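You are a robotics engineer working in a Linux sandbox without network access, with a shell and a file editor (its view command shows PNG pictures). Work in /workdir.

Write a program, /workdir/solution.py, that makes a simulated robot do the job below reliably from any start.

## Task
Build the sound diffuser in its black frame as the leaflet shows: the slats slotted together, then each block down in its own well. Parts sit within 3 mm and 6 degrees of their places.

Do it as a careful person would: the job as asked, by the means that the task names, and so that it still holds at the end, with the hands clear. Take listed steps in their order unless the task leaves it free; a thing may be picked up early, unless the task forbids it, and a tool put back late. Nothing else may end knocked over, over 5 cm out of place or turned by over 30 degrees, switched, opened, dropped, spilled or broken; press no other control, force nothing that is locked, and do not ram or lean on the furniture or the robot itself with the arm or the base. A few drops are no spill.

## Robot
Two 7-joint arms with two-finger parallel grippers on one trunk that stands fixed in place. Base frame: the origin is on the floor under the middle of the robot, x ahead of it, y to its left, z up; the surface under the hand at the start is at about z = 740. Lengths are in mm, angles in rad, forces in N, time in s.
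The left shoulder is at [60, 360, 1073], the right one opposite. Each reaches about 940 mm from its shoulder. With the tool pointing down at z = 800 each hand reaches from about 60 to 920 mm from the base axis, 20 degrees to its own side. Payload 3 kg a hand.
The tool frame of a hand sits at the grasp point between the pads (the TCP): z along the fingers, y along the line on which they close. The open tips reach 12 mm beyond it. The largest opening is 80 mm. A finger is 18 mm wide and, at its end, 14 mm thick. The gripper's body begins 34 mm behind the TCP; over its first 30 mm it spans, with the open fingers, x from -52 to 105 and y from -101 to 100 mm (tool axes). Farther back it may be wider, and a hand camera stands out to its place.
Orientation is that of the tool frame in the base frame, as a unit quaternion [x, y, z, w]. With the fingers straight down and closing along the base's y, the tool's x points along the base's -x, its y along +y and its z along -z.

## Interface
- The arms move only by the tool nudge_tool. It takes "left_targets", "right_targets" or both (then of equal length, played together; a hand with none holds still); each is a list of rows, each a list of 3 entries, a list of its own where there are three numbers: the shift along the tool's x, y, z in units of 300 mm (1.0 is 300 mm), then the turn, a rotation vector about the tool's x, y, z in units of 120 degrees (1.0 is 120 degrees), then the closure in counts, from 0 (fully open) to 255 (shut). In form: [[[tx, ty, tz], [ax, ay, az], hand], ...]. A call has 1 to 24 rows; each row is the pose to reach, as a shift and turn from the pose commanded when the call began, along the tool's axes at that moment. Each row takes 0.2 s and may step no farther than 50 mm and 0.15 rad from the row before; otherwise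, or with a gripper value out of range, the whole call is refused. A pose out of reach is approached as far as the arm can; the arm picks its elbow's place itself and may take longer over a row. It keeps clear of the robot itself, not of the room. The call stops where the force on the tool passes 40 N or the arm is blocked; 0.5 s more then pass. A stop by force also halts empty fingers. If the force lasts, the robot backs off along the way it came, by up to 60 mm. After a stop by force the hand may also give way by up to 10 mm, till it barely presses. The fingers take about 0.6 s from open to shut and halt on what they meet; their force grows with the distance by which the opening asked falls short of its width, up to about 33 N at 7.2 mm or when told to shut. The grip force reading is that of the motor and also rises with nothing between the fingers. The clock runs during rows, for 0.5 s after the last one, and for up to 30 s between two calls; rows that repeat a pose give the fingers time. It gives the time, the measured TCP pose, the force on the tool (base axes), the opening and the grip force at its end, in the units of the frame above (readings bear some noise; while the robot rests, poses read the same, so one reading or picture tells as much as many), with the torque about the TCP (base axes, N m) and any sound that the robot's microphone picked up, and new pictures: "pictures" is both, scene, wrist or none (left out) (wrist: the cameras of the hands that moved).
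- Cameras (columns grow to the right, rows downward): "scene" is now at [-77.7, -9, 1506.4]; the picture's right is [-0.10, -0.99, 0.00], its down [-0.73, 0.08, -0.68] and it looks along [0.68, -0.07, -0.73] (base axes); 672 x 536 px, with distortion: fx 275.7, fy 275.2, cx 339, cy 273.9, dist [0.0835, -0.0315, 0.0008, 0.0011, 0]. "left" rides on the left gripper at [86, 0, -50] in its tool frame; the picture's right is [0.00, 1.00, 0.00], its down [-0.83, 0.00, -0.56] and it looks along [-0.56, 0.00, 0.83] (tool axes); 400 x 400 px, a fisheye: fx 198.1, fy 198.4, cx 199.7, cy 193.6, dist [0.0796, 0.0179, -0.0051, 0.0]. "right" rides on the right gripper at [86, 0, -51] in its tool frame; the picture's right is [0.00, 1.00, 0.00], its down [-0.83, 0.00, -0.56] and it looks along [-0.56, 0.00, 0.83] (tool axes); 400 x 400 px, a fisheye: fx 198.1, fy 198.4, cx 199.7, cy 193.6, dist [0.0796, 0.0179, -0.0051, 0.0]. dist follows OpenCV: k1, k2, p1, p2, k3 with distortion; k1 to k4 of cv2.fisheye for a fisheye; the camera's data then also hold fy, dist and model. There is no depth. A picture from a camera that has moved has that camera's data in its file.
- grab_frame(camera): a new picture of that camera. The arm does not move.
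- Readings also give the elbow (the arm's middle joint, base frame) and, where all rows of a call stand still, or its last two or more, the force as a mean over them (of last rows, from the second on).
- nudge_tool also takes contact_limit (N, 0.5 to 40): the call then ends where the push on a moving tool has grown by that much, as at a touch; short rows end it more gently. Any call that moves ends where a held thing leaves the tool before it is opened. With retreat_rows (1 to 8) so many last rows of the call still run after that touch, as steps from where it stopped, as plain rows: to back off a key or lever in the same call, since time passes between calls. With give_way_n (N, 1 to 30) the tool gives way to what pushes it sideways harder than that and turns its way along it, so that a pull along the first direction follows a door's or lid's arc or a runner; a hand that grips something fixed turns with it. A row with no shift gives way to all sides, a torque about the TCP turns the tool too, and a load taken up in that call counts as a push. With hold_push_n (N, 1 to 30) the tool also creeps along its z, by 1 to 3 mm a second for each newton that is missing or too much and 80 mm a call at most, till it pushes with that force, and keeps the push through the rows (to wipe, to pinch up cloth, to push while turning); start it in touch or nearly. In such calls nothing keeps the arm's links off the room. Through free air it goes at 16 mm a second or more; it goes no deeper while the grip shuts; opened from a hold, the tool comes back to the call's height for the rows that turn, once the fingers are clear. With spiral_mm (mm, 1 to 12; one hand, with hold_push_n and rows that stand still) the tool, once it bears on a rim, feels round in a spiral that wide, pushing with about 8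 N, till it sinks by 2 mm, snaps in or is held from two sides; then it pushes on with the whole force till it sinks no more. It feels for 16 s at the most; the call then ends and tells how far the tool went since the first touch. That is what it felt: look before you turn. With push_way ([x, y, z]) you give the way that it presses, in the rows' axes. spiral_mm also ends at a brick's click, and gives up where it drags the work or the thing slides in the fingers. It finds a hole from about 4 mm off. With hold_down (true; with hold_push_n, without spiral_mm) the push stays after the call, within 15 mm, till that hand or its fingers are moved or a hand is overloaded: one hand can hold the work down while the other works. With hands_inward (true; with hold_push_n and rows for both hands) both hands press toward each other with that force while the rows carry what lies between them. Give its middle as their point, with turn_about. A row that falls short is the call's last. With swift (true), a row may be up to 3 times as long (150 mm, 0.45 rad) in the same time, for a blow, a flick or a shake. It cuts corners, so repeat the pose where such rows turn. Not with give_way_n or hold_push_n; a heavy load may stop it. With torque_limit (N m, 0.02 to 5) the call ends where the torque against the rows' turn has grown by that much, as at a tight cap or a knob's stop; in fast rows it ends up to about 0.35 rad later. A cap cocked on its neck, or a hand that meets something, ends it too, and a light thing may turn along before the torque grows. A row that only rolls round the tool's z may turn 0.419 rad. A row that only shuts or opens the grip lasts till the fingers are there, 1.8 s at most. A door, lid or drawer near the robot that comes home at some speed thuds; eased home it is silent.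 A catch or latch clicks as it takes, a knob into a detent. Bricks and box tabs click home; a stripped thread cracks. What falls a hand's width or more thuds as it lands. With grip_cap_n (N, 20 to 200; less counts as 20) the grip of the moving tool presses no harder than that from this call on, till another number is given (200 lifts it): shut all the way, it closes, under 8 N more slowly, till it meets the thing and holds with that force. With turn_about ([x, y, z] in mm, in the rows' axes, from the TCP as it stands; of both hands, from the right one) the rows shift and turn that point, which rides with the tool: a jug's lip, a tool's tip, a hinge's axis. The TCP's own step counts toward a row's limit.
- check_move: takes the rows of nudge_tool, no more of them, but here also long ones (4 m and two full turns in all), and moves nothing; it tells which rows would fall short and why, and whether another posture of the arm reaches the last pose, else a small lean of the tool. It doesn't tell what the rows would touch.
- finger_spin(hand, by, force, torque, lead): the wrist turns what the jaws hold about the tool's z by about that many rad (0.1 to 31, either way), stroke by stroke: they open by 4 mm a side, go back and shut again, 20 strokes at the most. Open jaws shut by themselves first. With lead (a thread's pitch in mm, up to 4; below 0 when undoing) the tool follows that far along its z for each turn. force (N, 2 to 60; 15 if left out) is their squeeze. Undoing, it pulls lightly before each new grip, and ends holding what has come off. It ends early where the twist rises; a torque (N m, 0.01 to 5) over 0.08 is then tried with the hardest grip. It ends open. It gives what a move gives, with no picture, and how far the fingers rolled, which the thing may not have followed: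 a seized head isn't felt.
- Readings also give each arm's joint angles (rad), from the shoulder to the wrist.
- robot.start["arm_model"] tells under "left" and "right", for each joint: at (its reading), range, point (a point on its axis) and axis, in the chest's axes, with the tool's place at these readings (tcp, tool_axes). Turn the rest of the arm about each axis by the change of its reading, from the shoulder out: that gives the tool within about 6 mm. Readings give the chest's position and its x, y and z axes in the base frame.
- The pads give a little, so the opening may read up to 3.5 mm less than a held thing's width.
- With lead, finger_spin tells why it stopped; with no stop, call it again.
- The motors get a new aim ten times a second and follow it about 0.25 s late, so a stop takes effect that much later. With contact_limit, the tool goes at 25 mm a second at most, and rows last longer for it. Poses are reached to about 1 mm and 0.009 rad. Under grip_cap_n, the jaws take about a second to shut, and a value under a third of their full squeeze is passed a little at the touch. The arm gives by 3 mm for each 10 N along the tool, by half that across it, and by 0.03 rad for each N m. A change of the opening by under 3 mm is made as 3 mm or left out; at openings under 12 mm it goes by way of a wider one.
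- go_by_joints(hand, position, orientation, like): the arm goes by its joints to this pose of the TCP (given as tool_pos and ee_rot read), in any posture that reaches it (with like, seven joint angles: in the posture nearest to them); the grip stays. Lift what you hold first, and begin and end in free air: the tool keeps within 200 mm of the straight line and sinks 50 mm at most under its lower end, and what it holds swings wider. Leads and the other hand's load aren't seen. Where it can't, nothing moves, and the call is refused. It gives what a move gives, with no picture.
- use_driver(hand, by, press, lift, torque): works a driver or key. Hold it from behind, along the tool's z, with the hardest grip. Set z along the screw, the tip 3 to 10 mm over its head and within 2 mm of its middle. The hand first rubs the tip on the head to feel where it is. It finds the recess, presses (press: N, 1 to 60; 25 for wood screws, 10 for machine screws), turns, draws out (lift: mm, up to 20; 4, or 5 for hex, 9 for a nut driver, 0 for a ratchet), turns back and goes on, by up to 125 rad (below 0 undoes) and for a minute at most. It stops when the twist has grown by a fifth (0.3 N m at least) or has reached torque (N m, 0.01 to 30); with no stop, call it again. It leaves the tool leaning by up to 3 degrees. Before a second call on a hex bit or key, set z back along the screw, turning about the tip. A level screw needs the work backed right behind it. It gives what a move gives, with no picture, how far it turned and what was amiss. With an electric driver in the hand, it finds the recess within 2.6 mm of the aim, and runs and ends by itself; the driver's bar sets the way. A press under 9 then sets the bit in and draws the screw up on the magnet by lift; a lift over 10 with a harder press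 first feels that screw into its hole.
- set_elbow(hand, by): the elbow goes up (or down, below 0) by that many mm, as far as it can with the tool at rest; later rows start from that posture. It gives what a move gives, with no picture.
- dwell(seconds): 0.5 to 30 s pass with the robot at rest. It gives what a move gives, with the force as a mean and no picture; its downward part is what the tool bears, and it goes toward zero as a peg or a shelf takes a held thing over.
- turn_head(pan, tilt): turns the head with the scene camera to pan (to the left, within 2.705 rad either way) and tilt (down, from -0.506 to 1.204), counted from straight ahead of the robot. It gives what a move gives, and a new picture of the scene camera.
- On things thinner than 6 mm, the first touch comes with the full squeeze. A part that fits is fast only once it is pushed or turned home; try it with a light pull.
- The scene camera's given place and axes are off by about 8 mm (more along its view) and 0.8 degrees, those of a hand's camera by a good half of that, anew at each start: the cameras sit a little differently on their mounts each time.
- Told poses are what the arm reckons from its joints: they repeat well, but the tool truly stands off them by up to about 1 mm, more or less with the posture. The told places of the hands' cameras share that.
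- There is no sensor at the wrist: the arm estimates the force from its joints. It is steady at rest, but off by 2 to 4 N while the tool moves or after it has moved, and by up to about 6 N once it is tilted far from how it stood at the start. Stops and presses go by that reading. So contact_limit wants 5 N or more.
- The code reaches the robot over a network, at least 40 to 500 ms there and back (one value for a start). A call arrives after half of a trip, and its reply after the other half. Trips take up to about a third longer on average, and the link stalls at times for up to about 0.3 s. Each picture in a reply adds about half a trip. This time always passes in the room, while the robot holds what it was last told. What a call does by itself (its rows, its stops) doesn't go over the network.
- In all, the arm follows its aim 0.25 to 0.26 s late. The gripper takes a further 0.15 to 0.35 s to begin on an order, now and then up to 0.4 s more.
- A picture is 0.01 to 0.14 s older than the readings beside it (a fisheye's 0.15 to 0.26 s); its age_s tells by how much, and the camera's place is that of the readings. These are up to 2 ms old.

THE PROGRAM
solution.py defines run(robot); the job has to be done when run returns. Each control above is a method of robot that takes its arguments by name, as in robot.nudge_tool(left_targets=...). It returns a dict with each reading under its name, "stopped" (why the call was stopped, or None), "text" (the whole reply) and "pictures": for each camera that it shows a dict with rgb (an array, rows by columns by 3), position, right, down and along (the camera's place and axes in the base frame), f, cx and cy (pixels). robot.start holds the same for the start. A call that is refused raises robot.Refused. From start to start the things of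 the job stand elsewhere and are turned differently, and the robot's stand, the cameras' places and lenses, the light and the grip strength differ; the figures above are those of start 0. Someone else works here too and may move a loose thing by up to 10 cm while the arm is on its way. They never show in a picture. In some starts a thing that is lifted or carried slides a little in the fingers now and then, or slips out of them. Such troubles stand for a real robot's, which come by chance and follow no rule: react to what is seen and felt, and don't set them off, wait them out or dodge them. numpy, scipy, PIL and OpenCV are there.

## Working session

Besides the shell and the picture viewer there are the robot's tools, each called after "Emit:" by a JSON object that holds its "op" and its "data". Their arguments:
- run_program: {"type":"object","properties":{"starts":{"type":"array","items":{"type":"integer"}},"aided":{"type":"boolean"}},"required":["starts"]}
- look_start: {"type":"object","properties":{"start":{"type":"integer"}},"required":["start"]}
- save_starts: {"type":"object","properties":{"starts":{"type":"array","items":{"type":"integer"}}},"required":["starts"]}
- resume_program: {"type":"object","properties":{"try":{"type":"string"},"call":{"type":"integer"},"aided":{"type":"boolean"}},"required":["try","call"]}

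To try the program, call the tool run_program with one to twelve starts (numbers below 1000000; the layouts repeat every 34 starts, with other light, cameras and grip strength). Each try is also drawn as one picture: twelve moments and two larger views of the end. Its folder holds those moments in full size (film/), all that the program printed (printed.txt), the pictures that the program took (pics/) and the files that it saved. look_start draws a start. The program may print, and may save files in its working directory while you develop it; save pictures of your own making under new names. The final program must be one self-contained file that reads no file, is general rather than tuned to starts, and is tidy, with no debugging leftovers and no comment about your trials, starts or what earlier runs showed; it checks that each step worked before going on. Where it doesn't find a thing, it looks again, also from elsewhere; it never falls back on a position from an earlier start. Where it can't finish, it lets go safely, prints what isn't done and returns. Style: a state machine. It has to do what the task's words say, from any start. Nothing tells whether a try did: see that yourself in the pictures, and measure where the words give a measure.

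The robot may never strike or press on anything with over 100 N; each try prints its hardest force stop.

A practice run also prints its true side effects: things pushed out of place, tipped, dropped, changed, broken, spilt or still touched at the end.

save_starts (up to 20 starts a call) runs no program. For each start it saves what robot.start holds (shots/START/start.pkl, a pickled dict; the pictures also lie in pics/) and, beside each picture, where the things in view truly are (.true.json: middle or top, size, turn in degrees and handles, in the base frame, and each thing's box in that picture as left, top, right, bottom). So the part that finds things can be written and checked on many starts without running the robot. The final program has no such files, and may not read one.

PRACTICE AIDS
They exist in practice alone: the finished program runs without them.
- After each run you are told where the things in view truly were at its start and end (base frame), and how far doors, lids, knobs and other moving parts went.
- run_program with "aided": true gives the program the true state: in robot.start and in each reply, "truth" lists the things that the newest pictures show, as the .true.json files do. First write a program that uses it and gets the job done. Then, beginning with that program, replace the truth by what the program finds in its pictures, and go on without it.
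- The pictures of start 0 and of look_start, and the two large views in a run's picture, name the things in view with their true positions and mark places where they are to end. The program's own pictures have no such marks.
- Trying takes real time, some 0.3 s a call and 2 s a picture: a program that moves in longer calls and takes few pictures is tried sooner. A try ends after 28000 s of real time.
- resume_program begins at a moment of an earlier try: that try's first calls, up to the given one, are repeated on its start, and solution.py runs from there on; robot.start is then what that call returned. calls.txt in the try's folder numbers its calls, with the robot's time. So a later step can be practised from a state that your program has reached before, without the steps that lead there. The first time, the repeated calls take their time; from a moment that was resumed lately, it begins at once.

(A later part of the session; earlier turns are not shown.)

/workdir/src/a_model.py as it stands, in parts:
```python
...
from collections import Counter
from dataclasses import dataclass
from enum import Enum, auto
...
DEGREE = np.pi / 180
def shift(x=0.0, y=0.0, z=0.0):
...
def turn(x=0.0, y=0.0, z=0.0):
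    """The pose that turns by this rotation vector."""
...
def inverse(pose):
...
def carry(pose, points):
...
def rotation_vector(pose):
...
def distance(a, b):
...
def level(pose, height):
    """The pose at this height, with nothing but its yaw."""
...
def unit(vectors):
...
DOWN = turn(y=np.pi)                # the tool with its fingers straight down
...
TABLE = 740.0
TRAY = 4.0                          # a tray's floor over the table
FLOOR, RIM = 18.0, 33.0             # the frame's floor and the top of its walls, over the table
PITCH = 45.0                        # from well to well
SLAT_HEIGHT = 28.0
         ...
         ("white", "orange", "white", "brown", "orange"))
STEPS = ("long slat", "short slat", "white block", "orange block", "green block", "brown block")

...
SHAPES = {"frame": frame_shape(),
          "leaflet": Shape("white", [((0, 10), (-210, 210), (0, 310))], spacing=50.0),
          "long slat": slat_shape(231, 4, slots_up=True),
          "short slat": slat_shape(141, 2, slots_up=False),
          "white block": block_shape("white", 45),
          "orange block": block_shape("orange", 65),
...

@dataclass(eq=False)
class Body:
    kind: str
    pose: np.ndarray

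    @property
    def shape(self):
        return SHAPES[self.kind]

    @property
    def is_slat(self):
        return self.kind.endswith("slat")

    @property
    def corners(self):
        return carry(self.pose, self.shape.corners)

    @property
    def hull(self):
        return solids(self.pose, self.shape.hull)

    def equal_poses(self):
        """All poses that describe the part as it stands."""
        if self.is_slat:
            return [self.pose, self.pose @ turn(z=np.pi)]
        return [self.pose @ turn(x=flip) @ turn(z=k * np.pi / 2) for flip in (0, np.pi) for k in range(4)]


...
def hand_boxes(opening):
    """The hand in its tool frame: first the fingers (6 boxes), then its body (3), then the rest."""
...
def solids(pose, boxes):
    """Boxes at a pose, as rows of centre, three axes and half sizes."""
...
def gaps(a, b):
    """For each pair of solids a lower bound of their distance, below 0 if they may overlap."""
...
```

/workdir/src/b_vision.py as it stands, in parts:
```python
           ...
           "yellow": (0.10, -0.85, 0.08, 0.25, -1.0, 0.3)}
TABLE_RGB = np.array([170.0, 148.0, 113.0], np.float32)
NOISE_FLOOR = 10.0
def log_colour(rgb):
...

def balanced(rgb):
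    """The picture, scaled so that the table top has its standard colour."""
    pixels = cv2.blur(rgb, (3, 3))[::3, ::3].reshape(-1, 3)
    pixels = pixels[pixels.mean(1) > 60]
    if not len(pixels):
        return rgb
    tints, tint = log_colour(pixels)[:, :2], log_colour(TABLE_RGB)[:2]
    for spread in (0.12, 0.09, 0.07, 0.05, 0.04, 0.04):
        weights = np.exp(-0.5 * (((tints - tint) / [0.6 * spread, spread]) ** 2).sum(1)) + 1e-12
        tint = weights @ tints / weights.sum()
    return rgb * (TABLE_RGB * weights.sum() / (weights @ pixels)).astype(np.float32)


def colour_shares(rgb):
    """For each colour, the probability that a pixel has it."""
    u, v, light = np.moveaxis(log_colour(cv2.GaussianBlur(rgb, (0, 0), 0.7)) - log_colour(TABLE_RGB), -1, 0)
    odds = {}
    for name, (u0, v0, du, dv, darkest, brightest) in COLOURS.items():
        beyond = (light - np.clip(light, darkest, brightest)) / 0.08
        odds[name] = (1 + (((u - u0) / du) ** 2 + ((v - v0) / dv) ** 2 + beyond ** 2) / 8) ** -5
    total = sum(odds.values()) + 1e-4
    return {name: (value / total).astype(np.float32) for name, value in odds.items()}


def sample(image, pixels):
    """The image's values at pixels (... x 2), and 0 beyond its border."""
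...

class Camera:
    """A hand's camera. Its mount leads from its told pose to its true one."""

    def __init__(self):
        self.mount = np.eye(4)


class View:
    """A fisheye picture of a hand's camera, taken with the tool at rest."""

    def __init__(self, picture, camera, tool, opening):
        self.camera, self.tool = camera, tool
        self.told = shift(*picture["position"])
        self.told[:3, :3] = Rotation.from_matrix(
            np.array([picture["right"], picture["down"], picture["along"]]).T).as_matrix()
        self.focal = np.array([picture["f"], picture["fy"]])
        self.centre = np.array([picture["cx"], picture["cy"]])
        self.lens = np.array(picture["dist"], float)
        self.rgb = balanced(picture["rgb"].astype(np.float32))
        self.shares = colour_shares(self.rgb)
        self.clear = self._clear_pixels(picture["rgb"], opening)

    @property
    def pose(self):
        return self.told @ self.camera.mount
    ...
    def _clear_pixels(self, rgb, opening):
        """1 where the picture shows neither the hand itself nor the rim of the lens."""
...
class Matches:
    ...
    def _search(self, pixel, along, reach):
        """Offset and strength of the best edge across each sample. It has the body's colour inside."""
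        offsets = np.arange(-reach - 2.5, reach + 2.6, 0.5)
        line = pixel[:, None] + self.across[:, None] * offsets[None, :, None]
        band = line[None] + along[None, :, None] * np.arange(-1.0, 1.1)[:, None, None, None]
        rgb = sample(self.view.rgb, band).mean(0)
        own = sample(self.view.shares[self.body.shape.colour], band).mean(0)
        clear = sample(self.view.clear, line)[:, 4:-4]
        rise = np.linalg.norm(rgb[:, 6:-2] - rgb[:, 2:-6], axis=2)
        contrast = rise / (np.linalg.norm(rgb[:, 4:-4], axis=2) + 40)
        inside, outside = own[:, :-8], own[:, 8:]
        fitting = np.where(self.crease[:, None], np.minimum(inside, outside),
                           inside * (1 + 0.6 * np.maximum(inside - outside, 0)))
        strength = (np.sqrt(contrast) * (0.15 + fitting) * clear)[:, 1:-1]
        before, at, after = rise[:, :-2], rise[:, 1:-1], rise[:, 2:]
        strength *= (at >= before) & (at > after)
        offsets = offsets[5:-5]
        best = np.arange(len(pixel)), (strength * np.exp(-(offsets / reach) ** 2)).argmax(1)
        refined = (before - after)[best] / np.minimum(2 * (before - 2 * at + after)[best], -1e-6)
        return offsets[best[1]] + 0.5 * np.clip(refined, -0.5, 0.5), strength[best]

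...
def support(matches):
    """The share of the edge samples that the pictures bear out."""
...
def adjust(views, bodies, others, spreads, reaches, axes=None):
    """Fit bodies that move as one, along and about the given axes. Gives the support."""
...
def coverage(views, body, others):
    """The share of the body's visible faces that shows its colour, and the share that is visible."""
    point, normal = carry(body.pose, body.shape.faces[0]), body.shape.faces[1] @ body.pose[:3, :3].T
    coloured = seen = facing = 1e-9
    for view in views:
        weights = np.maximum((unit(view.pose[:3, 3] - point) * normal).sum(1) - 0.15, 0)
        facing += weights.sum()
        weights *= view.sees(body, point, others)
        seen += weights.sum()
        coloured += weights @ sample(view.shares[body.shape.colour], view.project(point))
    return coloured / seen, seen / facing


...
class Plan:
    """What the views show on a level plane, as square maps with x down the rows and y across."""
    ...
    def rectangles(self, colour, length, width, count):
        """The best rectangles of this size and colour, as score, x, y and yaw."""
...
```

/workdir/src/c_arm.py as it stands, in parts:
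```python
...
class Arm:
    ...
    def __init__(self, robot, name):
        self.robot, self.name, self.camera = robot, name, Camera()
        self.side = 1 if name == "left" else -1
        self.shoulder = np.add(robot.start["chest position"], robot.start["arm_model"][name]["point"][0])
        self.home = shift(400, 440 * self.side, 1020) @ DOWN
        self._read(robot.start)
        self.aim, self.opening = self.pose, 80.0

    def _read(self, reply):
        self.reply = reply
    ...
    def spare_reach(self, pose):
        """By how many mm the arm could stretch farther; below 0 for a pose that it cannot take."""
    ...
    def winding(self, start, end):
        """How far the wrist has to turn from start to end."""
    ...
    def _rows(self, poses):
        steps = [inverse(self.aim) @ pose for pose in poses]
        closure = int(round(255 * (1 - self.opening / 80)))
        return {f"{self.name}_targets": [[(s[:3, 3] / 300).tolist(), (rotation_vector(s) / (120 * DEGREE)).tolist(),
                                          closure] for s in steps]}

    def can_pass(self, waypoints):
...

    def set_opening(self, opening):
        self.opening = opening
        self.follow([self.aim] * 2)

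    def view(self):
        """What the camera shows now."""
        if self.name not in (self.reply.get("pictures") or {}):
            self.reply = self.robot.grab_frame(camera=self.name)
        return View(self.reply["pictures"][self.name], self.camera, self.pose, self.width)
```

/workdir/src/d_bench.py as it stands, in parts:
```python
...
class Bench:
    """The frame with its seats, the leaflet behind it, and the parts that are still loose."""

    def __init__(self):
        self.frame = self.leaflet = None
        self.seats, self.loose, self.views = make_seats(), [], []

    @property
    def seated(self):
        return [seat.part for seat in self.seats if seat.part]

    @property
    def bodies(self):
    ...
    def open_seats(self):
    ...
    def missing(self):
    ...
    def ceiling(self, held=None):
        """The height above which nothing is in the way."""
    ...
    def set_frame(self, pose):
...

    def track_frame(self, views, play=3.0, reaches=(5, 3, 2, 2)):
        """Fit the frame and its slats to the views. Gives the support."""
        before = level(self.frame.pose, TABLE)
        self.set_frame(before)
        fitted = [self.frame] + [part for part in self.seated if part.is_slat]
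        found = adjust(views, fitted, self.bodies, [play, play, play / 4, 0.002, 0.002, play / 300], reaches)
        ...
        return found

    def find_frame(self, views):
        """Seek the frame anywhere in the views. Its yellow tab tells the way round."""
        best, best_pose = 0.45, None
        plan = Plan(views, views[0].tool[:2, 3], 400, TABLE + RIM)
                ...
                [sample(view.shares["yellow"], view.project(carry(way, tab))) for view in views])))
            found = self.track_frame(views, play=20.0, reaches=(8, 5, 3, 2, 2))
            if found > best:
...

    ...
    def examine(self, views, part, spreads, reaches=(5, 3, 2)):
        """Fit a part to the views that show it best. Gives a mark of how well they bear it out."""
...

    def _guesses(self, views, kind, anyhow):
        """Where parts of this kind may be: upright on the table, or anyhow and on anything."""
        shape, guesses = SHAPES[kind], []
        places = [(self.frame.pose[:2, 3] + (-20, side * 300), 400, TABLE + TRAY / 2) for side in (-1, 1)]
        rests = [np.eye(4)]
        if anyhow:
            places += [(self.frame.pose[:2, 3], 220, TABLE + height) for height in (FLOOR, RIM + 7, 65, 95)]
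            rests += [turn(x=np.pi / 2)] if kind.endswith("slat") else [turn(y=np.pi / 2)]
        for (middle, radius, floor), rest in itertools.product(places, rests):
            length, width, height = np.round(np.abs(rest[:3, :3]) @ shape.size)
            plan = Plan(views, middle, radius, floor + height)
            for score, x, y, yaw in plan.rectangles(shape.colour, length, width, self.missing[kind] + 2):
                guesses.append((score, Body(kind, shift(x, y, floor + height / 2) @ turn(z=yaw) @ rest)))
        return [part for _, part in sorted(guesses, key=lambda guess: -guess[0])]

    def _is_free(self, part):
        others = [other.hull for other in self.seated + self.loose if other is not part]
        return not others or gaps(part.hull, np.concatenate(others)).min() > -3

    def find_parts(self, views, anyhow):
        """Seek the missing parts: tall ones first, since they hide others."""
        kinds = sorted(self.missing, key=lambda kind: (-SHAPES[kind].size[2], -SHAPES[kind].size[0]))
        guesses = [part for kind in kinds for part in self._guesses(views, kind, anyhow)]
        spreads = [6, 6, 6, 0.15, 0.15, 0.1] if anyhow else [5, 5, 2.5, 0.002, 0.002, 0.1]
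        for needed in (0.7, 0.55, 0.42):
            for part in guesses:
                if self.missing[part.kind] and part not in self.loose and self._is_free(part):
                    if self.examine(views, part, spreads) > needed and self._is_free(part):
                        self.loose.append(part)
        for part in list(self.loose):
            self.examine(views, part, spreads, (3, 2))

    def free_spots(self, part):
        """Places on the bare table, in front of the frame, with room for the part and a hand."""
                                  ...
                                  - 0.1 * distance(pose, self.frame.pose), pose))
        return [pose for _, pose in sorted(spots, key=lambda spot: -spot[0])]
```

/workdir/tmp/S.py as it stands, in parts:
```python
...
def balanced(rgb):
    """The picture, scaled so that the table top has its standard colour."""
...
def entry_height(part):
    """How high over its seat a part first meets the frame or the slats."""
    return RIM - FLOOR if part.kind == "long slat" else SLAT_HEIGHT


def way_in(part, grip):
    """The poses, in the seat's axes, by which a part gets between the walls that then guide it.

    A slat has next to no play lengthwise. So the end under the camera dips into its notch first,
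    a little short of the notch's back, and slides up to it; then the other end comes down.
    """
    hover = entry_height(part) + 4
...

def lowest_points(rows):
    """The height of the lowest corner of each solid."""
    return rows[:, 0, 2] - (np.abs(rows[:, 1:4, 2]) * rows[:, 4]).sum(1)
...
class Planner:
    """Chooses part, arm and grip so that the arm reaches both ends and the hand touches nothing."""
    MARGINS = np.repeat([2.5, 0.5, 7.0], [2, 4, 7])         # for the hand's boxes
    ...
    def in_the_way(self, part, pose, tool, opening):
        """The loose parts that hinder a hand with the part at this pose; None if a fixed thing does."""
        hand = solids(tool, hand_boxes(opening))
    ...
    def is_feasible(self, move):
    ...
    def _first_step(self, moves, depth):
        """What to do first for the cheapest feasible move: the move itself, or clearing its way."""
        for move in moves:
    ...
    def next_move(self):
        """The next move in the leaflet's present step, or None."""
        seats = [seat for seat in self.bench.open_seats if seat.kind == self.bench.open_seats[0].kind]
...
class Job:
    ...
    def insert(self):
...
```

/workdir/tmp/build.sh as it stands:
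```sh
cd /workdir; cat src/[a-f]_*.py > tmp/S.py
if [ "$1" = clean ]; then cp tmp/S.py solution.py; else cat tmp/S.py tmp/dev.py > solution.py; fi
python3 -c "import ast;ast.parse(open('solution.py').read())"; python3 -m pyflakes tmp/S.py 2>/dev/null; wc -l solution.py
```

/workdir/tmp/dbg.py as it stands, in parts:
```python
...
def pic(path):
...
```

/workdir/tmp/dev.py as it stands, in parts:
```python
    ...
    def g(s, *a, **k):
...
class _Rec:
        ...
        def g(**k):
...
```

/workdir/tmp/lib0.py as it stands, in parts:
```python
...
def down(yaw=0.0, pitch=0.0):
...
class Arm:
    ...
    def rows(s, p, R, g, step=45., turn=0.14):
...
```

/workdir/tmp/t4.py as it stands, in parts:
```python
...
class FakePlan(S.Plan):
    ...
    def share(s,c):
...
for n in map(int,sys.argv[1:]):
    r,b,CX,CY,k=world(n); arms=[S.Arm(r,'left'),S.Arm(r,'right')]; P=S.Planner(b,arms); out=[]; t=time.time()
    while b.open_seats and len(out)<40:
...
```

View /workdir/tmp/t.png

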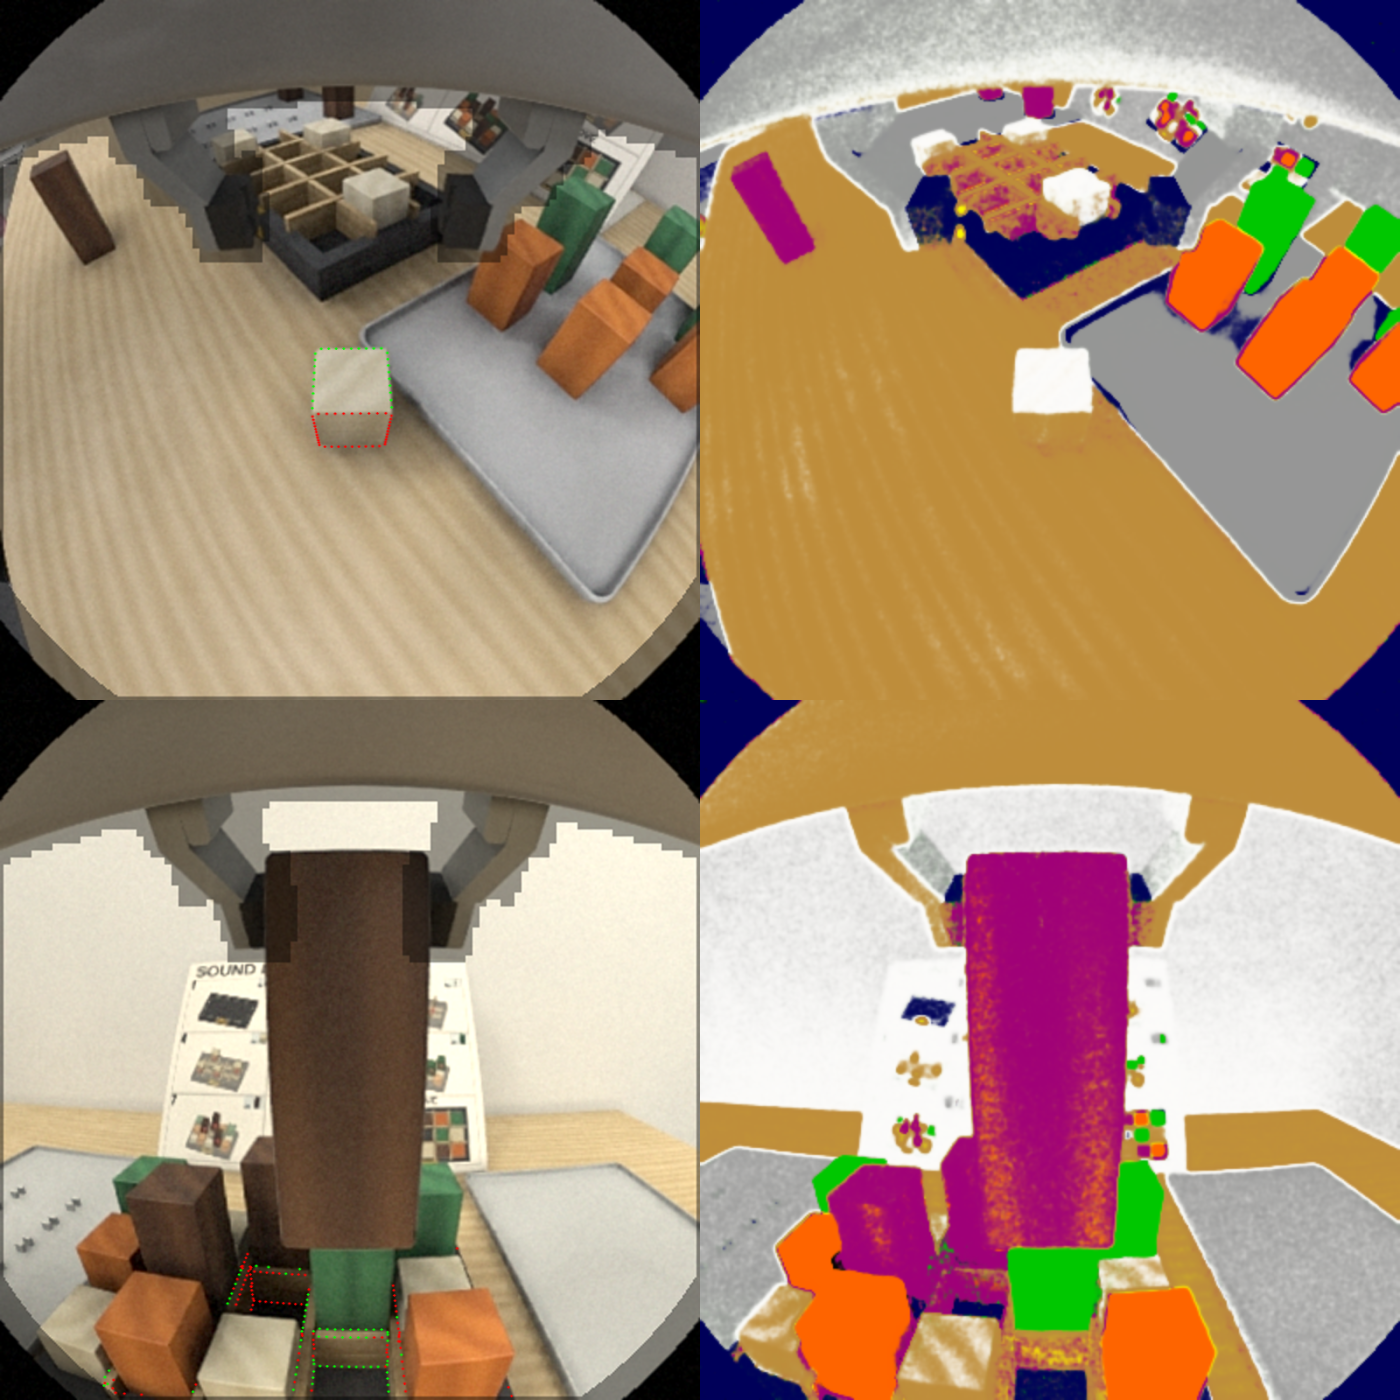

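```bash
cd /workdir; cat > tmp/t7.py <<'E'
import sys; sys.path.insert(0,'/workdir/tmp')
from dbg import *
import S
run='runs/009_start0'
for h in ('left','right'):
    o=[]
    for f in sorted(glob.glob(f'{run}/pics/*{h}.png'))[::3]:
        r=pic(f)['rgb'].astype(np.float32); g=S.balanced(r).mean((0,1))/r.mean((0,1)); o.append([g[1],np.log(g[0]/g[1]),np.log(g[2]/g[1])])
    print(h); print(np.array(o).T.round(2))
E
python3 tmp/t7.py
```

```text
left
[[ 1.01  1.05  0.85  1.    1.03  0.96  0.88  1.03  0.93  0.94  0.92  1.    1.04  1.09  0.85  0.86  0.97  0.83  1.07  0.89  0.98  1.07  0.96  0.93  0.97  0.86  0.83]
 [ 0.05  0.04  0.05  0.05  0.04  0.04  0.05  0.04  0.05  0.05  0.05  0.05  0.04  0.04  0.05  0.05  0.04  0.05  0.04  0.05  0.05  0.04  0.04  0.05  0.04  0.05  0.05]
 [-0.03 -0.03 -0.03 -0.04 -0.02 -0.01 -0.04 -0.02 -0.03 -0.03 -0.05 -0.03 -0.03 -0.03 -0.03 -0.03 -0.01 -0.04 -0.02 -0.03 -0.03 -0.01 -0.01 -0.03 -0.01 -0.04 -0.03]]
right
[[ 1.17  1.19  1.19  1.16  1.16  1.17  1.37  1.4   1.27  1.12  1.43  1.26  1.19  1.3   1.24  1.35  1.46  1.21  1.19  1.21  1.45  1.19  1.29  1.34  1.16  1.17  1.1   1.15  1.15  1.19  1.2   1.43
   1.25]
 [ 0.02  0.02  0.02  0.02  0.02  0.02  0.01  0.01  0.02  0.02  0.01  0.01  0.02  0.01  0.02  0.02  0.01  0.01  0.01  0.02  0.01  0.02  0.01  0.01  0.02  0.02  0.02  0.02  0.02  0.02  0.02  0.04
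   0.02]
 [-0.06 -0.06 -0.06 -0.06 -0.06 -0.06 -0.05 -0.04 -0.07 -0.05 -0.05 -0.05 -0.06 -0.05 -0.08 -0.06 -0.06 -0.06 -0.05 -0.06 -0.06 -0.07 -0.04 -0.06 -0.05 -0.08 -0.06 -0.05 -0.08 -0.06 -0.06 -0.14
  -0.06]]
```

```bash
cd /workdir; python3 - <<'E'
def sub(f,pairs):
    s=open(f).read()
    for a,b in pairs:
        assert s.count(a)==1,(f,a,s.count(a)); s=s.replace(a,b)
    open(f,'w').write(s)
def cut(f,a,b,new):
    s=open(f).read(); i=s.index(a); j=s.index(b,i); open(f,'w').write(s[:i]+new+s[j:])
cut('src/b_vision.py','def balanced(','def colour_shares','')
cut('src/b_vision.py','class Camera:','class View:','''class Camera:
    """A hand's camera. Its mount leads from its told pose to its true one."""

    def __init__(self):
        self.mount, self.table_colours = np.eye(4), []

    def balanced(self, rgb, clear):
        """The picture, scaled so that the table top has its standard colour."""
        pixels = cv2.blur(rgb, (3, 3))[::3, ::3][clear[::3, ::3] > 0]
        tints, lit = log_colour(pixels)[:, :2], pixels.mean(1) > 60
        table = np.median(self.table_colours, 0) if self.table_colours else TABLE_RGB
        for spread in (0.05, 0.04) if self.table_colours else (0.12, 0.09, 0.07, 0.05, 0.04, 0.04):
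            weights = lit * np.exp(-0.5 * (((tints - log_colour(table)[:2]) / [0.6 * spread, spread]) ** 2).sum(1))
            table = (weights @ pixels + table) / (weights.sum() + 1)
        self.table_colours.append(table * TABLE_RGB.mean() / table.mean())
        gain = TABLE_RGB / np.median(self.table_colours, 0) * TABLE_RGB.mean() / table.mean()
        return rgb * gain.astype(np.float32)


''')
sub('src/b_vision.py',[('''        self.rgb = balanced(picture["rgb"].astype(np.float32))
        self.shares = colour_shares(self.rgb)
        self.clear = self._clear_pixels(picture["rgb"], opening)
''','''        self.clear = self._clear_pixels(picture["rgb"], opening)
        self.rgb = camera.balanced(picture["rgb"].astype(np.float32), self.clear)
        self.shares = colour_shares(self.rgb)
'''),
('''        own = sample(self.view.shares[self.body.shape.colour], band).mean(0)
''','''        colour = self.body.shape.colour
        own = sum(weight * sample(self.view.shares[name], band).mean(0)
                  for name, weight in ((colour, 1), *SHADED.get(colour, ())))
'''),
('''TABLE_RGB = np''','''# What a colour may pass for on a side face, which is lit by its surroundings.
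SHADED = {"white": (("wood", 0.7),), "wood": (("brown", 0.4),)}
TABLE_RGB = np'''),
('''        facing += weights.sum()
''','''        if body.shape.colour in SHADED:
            weights *= np.maximum(normal[:, 2], 0.05)
        facing += weights.sum()
''')])
sub('src/c_arm.py',[('''        steps = [inverse(self.aim) @ pose for pose in poses]
        closure = int(round(255 * (1 - self.opening / 80)))
        return {f"{self.name}_targets": [[(s[:3, 3] / 300).tolist(), (rotation_vector(s) / (120 * DEGREE)).tolist(),
                                          closure] for s in steps]}
''','''        rows, rotation = [], np.zeros(3)
        for pose in poses:
            way = inverse(self.aim) @ pose
            short = rotation_vector(way)
            rotation = min((short, short - 2 * np.pi * unit(short)), key=lambda r: np.linalg.norm(r - rotation))
            rows.append([(way[:3, 3] / 300).tolist(), (rotation / (120 * DEGREE)).tolist(),
                         round(255 * (1 - float(self.opening) / 80))])
        return {f"{self.name}_targets": rows}
'''),
('''        self.aim, self.opening = self.pose, 80.0
''','''        self.aim, self.opening = self.pose, 80.0
        self.posture = robot.start[f"{name}_joint angles"]
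'''),
('''    def set_opening(''','''    @property
    def elbow_drift(self):
        """How far the elbow has swung out of the upright plane through shoulder and wrist."""
        x, y = unit((self.pose[:3, 3] - self.HAND * self.pose[:3, 2] - self.shoulder)[:2])
        return abs((self.reply[f"{self.name}_elbow"] - self.shoulder) @ [-y, x, 0])

    def go_home(self):
        """Park beside the work, with the elbow up again."""
        self.move(self.home)
        if self.elbow_drift > 60:
            self._read(self.robot.go_by_joints(hand=self.name, position=self.home[:3, 3].tolist(),
                                               orientation=[0.0, 1.0, 0.0, 0.0], like=self.posture))
            self.aim = self.pose

    def set_opening('''),
('''        if self.name not in (self.reply.get("pictures") or {}):
            self.reply = self.robot.grab_frame(camera=self.name)
        return View(self.reply["pictures"][self.name], self.camera, self.pose, self.width)
''','''        pictures = self.reply.get("pictures") or self.robot.grab_frame(camera=self.name)["pictures"]
        return View(pictures[self.name], self.camera, self.pose, self.width)
''')])
sub('src/a_model.py',[('''    def equal_poses(self):''','''    @property
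    def is_upright(self):
        return abs(self.pose[2, 2]) > 0.7

    def equal_poses(self):'''),
('''@dataclass(eq=False)
class Body:''','''UPRIGHT = np.eye(4)


def lying(kind):
    """The turn that lays a part on its side, with its length along x."""
    return turn(x=np.pi / 2) if kind.endswith("slat") else turn(y=np.pi / 2)


def extent(kind, rest):
    """A part's length, width and height when it is upright or lying."""
    return np.round(np.abs(rest[:3, :3]) @ SHAPES[kind].size)


@dataclass(eq=False)
class Body:''')])
cut('src/d_bench.py','    def track_frame(','    def find_frame','''    def track_frame(self, views, play=3.0, reaches=(5, 3, 2)):
        """Fit the frame with all that sits in it, then with the slats alone. Gives the support."""
        def spreads(mm):
            return [mm, mm, mm / 4, 0.002, 0.002, mm / 300]

        before = level(self.frame.pose, TABLE)
        self.set_frame(before)
        found = adjust(views, [self.frame] + self.seated, self.bodies, spreads(play), reaches)
        if found > self.FRAME_SEEN:
            slats = [part for part in self.seated if part.is_slat]
            adjust(views, [self.frame] + slats, self.bodies, spreads(1.0), (2, 2))
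        self.set_frame(self.frame.pose if found > self.FRAME_SEEN else before)
        return found

''')
sub('src/d_bench.py',[('''still loose."""

''','''still loose."""
    FRAME_SEEN, PART_SEEN = 0.45, 0.4       # the least marks at which a fit counts

'''),("best, best_pose = 0.45, None","best, best_pose = self.FRAME_SEEN, None"),
("reaches=(8, 5, 3, 2, 2))","reaches=(8, 5, 3, 2))")])
cut('src/d_bench.py','    def _guesses(','    def _is_free','''    def _guesses(self, views, kind, anyhow):
        """Where parts of this kind may be: upright on the table, or anyhow and on anything."""
        middle, guesses = self.frame.pose[:2, 3], []
        places = [(middle + (-20, side * 300), 400, TABLE + TRAY / 2) for side in (-1, 1)]
        if anyhow:
            places += [(middle + (0, side * 300), 250, TABLE + RIM) for side in (-1, 1)]
            places += [(middle, 220, TABLE + height) for height in (FLOOR, RIM + 7, 65, 95)]
        for (centre, radius, floor), rest in itertools.product(places, [UPRIGHT] + [lying(kind)] * anyhow):
            length, width, height = extent(kind, rest)
            plan = Plan(views, centre, radius, floor + height)
            for _, x, y, yaw in plan.rectangles(SHAPES[kind].colour, length, width, self.missing[kind] + 2):
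                pose = shift(x, y, floor + height / 2) @ turn(z=yaw) @ rest
                guesses.append(Body(kind, pose))
                if kind.endswith("slat") and rest is not UPRIGHT:
                    guesses.append(Body(kind, pose @ turn(x=np.pi)))        # slots to the other side
        if anyhow:
            guesses += [Body(kind, self.frame.pose @ seat.pose) for seat in self.open_seats if seat.kind == kind]
        return guesses

''')
cut('src/d_bench.py','    def find_parts(','    def free_spots','''    def find_parts(self, views, anyhow):
        """Seek the missing parts: tall ones first, since they hide others, and the surest first."""
        kinds = sorted(self.missing, key=lambda kind: (-SHAPES[kind].size[2], -SHAPES[kind].size[0]))
        guesses = {kind: self._guesses(views, kind, anyhow) for kind in kinds}
        spreads = [6, 6, 6, 0.15, 0.15, 0.1] if anyhow else [5, 5, 2.5, 0.002, 0.002, 0.1]
        for needed, kind in itertools.product((0.7, 0.6, 0.5 if anyhow else 0.58), kinds):
            marks = {part: self.examine(views, part, spreads) for part in guesses[kind]
                     if self.missing[kind] and part not in self.loose and self._is_free(part)}
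            for part in sorted(marks, key=marks.get, reverse=True):
                if self.missing[kind] and marks[part] > needed and self._is_free(part):
                    self.loose.append(part)
                    self.examine(views, part, spreads, (3, 2))

''')
cut('src/d_bench.py','    def free_spots(','        return [pose for _, pose in sorted(spots','''    def free_spots(self, part, rest):
        """Poses on the bare table, in front of the frame, with room for the part and a hand."""
        length, _, height = extent(part.kind, rest)
        plan = Plan(self.views, self.frame.pose[:2, 3] - (200, 0), 620, TABLE)
        bare = cv2.blur(plan.share("wood"), (int(90 / plan.CELL), int((length + 60) / plan.CELL)))
        others = np.concatenate([body.hull for body in self.bodies if body is not part])
        spots = []
        for row, column in itertools.product(range(0, len(bare), 25), repeat=2):
            x, y = plan.middle + (np.array([row, column]) - plan.half) * plan.CELL
            if bare[row, column] > 0.85 and 370 < x < self.frame.pose[0, 3] + 100:
                pose = shift(x, y, TABLE + height / 2) @ rest
                room = gaps(solids(pose, part.shape.hull), others).min()
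                if room > 40:
                    spots.append((min(room, 130) - 0.1 * distance(pose, part.pose)
                                  - 0.1 * distance(pose, self.frame.pose), pose))
''')
E
cat > src/e_plan.py <<'E'
# ---------------------------------------------------------------------------------------------
# Planning
# ---------------------------------------------------------------------------------------------

@dataclass(eq=False)
class Move:
    """A part's way from start to goal in one hand. grip is the tool's pose in the part's axes."""
    cost: float
    arm: Arm
    part: Body
    grip: np.ndarray
    start: np.ndarray
    opening: float
    blockers: list
    goal: np.ndarray = None
    seat: Seat = None
    onward: "Move" = None           # the other hand takes the part over at the goal

    @property
    def width(self):
        return gripped_width(self.part, self.grip)


def gripped_width(part, grip):
    return float(np.round(np.abs(grip[:3, 1]) @ part.shape.size))


def grips(kind, rest):
    """The ways to hold an upright or lying part from above, each with its cost."""
    length, width, height = extent(kind, rest)
    if kind.endswith("slat"):
        depths = (min(17, height - 0.5),)
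        offsets = [x for x in (0, -PITCH, PITCH, -2 * PITCH, 2 * PITCH) if abs(x) < length / 2 - 20]
    else:
        depths, offsets = (22, 14), (0, -6, 6) if rest is UPRIGHT else (0, -length / 3, length / 3)
    leans = range(-45, 46, 5) if height > 10 else range(-15, 16, 5)
    for quarter, depth, offset, degrees in itertools.product(range(0, 4, 1 if length == width else 2),
                                                             depths, offsets, leans):
        lean = degrees * DEGREE
        tip = 12 * np.cos(lean) + 9 * abs(np.sin(lean))
        cost = abs(degrees) / 10 + 12 * abs(offset) / length + (depths[0] - depth) / 16
        yield cost, (inverse(rest) @ turn(z=quarter * np.pi / 2) @ shift(offset, 0, height / 2 - depth + tip)
                     @ turn(y=lean) @ DOWN)


def entry_height(part):
    """How high over its seat a part first meets the frame or the slats."""
    return RIM - FLOOR if part.kind == "long slat" else SLAT_HEIGHT


def way_in(part, grip):
    """The poses, in the seat's axes, by which a part gets between the walls that then guide it.

    A slat has next to no play lengthwise. So the end under the camera dips into its notch first,
    a little short of the notch's back, and slides up to it; then the other end comes down.
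    """
    hover = entry_height(part) + 4
    if not part.is_slat:
        return [shift(z=hover), shift(z=hover - 12)]
    length, side = part.shape.size[0], np.sign(grip[0, 0])
    corner = shift(side * length / 2, 0, -SLAT_HEIGHT / 2)
    inside = RIM - FLOOR - 4
    return [corner @ shift(side * outward, 0, height) @ turn(y=side * rise / length) @ inverse(corner)
            for outward, height, rise in ((-2, hover, 12), (-2, inside, 12), (1, inside, 12), (1, inside, 0),
                                          (0, inside - 3, 0))]


def hand(tool, opening):
    return solids(tool, hand_boxes(opening))


def lowest_points(rows):
    """The height of the lowest corner of each solid."""
    return rows[:, 0, 2] - (np.abs(rows[:, 1:4, 2]) * rows[:, 4]).sum(1)


def raised(tool, ceiling, part=None, grip=None):
    """The tool pose, lifted till the hand and the part in it are above the ceiling."""
    lowest = lowest_points(hand(tool, 80)).min()
    if part:
        lowest = min(lowest, carry(tool @ inverse(grip), part.shape.corners)[:, 2].min())
    return shift(z=max(ceiling - lowest, 0)) @ tool


class Planner:
    """Chooses part, arm and grip so that the arm reaches both ends and the hand touches nothing."""
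    MARGINS = np.repeat([2.5, 0.5, 7.0], [2, 4, 7])     # for the hand's boxes
    DETOUR = 12.0                                       # the cost of moving a part one more time
    RELEASE = 10.0                                      # the fingers open by that much to let go

    def __init__(self, bench, arms, is_feasible):
        self.bench, self.arms, self.is_feasible = bench, arms, is_feasible
        self.ceiling = None

    def _in_the_way(self, part, pose, grip, opening):
        """The loose parts that hinder a hand with the part at this pose; None if a fixed thing does."""
        boxes = hand(pose @ grip, opening)
        lowest = lowest_points(boxes)
        if (lowest[:6].min() < carry(pose, part.shape.corners)[:, 2].min() - 1.5 or lowest[6:].min() < TABLE + 16
                or gaps(boxes[6:], solids(pose, part.shape.hull)).min() < 4):
            return None
        way_up = np.concatenate([solids(shift(z=height) @ pose, part.shape.hull) for height in (8, 30, 60)])
        blockers = []
        for body in self.bench.bodies:
            if body is not part and distance(body.pose, pose) < 450:
                other = solids(body.pose, body.shape.boxes) if body.kind == "frame" else body.hull
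                loose = body in self.bench.loose
                if (gaps(boxes, other).min(1) < self.MARGINS).any() or (loose and gaps(way_up, other).min() < -2):
                    if not loose:
                        return None
                    blockers.append(body)
        return blockers

    def _strain(self, arm, part, pose, grip):
        """The cost of reaching the part at this pose, and the place above it."""
        spare = arm.spare_reach(pose @ grip)
        if spare > 10:
            spare = min(spare, arm.spare_reach(raised(pose @ grip, self.ceiling, part, grip)))
        return max(40 - spare, 0) / 12 if spare > 10 else np.inf

    def _landings(self, part, goal, rest):
        """Cost, arm, grip and blockers of the ways to put the part at the goal, the cheapest first."""
        ways = [(cost + self._strain(arm, part, goal, grip), arm, grip)
                for cost, grip in grips(part.kind, rest) for arm in self.arms]
        for cost, arm, grip in sorted(ways, key=lambda way: way[0]):
            if cost < np.inf:
                blockers = self._in_the_way(part, goal, grip, gripped_width(part, grip) + self.RELEASE)
                if blockers is not None:
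                    yield cost, arm, grip, blockers

    def _lifts(self, arm, part, grip):
        """The ways to take the part up with this grip, as moves without a goal."""
        for start in part.equal_poses():
            tool = start @ grip
            if tool[2, 2] > -0.5 or abs(tool[2, 1]) > 0.45:
                continue
            cost = self._strain(arm, part, start, grip) + distance(tool, arm.home) / 1000
            for extra, room in ((0, 20), (1, 11)) if cost < np.inf else ():
                opening = gripped_width(part, grip) + room
                blockers = self._in_the_way(part, start, grip, opening)
                if blockers is not None:
                    yield Move(cost + extra, arm, part, grip, start, opening, blockers)
                    if not blockers:
                        break

    def _completed(self, lift, cost, blockers, **ending):
        blockers = list(dict.fromkeys(lift.blockers + blockers))
        cost += lift.cost + self.DETOUR * len(blockers)
        cost += lift.arm.winding(lift.start @ lift.grip, ending["goal"] @ lift.grip) / 4
        return replace(lift, cost=cost, blockers=blockers, **ending)

    def _moves(self, parts, goal, rest=UPRIGHT, seat=None, count=6):
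        """The cheapest moves by which one hand brings one of the parts to the goal."""
        found = []
        for cost, arm, grip, blockers in self._landings(parts[0], goal, rest):
            if len(found) == count and cost > found[-1].cost:
                break
            found += [self._completed(lift, cost, blockers, goal=goal, seat=seat)
                      for part in parts for lift in self._lifts(arm, part, grip)]
            found = sorted(found, key=lambda move: move.cost)[:count]
        return found

    def _handovers(self, part, goal, seat=None, count=6):
        """The cheapest ways to take a flat slat by its edges and pass it, aslant, to the other hand."""
        landings, found = list(itertools.islice(self._landings(part, goal, UPRIGHT), 60)), []
        for (cost, grip), giver in itertools.product(grips(part.kind, lying(part.kind)), self.arms):
            aslant = shift(520, 0, self.ceiling + 110) @ turn(x=giver.side * np.pi / 4)
            meeting = min(Body(part.kind, aslant).equal_poses(), key=lambda pose: (pose @ grip)[2, 2])
            for lift in self._lifts(giver, part, grip) if giver.spare_reach(meeting @ grip) > 10 else ():
                for (more, taker, other_grip, blockers), start in itertools.product(
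                        landings, Body(part.kind, meeting).equal_poses()):
                    tool = start @ other_grip
                    if (taker is not giver and taker.spare_reach(tool) > 10
                            and gaps(hand(tool, 30), hand(meeting @ grip, 50)).min() > 15):
                        onward = Move(more, taker, part, other_grip, start, 30, [], goal, seat)
                        found.append(self._completed(lift, cost + more, blockers, goal=meeting, onward=onward))
                        break
        return sorted(found, key=lambda move: move.cost)[:count]

    def _first_step(self, moves, depth):
        """What to do first for the cheapest feasible move: the move itself, or clearing its way."""
        cleared = []
        for move in moves:
            if not move.blockers:
                if self.is_feasible(move):
                    return move
            elif depth and move.blockers[0] not in cleared:
                cleared.append(move.blockers[0])
                first = self._put_aside(move.blockers[0], depth - 1)
                if first:
                    return first
        return None

    def _ways(self, part, goal, seat=None):
        if part.is_slat and not part.is_upright:
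            return self._handovers(part, goal, seat)
        return self._moves([part], goal, seat=seat)

    def _put_aside(self, part, depth, toward=None):
        """A move to a free spot, upright if it can be, from where the part can go on toward a pose."""
        for rest in [UPRIGHT] * (part.is_upright or not part.is_slat) + [lying(part.kind)] * (not part.is_upright):
            for spot in self.bench.free_spots(part, rest)[:36:3]:
                if toward is not None and (rest is UPRIGHT or part.is_slat):
                    before, part.pose = part.pose, spot
                    further = self._ways(part, toward)
                    part.pose = before
                    if not further or further[0].cost > self.DETOUR:
                        continue
                first = self._first_step(self._moves([part], spot, rest, count=3), depth)
                if first:
                    return first
        return None

    def next_move(self):
        """The next move in the leaflet's present step, or None."""
        self.ceiling = self.bench.ceiling()
        seats = [seat for seat in self.bench.open_seats if seat.kind == self.bench.open_seats[0].kind]
        parts = [part for part in self.bench.loose if part.kind == seats[0].kind]
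        standing = [part for part in parts if part.is_upright]
        fallen = [part for part in parts if not part.is_upright]
        for seat in seats:
            goal = self.bench.frame.pose @ seat.pose
            first = standing and self._first_step(self._moves(standing, goal, seat=seat), depth=2)
            for part in fallen + standing:
                if part.is_slat and part in fallen:
                    first = first or self._first_step(self._handovers(part, goal, seat), depth=2)
                first = first or self._put_aside(part, depth=2, toward=goal)
            if first:
                return first
        return None


E
sed -i 's/^from dataclasses import dataclass/from dataclasses import dataclass, replace/' src/a_model.py
sed -i 's/P=S.Planner(b,arms)/P=S.Planner(b,arms,lambda m:True)/' tmp/t4.py; sh tmp/build.sh; python3 tmp/t4.py 0 27
```

```text
1537 solution.pyTraceback (most recent call last):
  File "/workdir/tmp/t4.py", line 34, in <module>
    m=P.next_move()
  File "/workdir/tmp/S.py", line 1154, in next_move
    first = standing and self._first_step(self._moves(standing, goal, seat=seat), depth=2)
                         ~~~~~~~~~~~~~~~~^^^^^^^^^^^^^^^^^^^^^^^^^^^^^^^^^^^^^^^^^^^^^^^^^
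  File "/workdir/tmp/S.py", line 1120, in _first_step
    first = self._put_aside(move.blockers[0], depth - 1)
  File "/workdir/tmp/S.py", line 1132, in _put_aside
    for rest in [UPRIGHT] * (part.is_upright or not part.is_slat) + [lying(part.kind)] * (not part.is_upright):
                ~~~~~~~~~~^~~~~~~~~~~~~~~~~~~~~~~~~~~~~~~~~~~~~~~
TypeError: can't multiply sequence by non-int of type 'numpy.bool'
```

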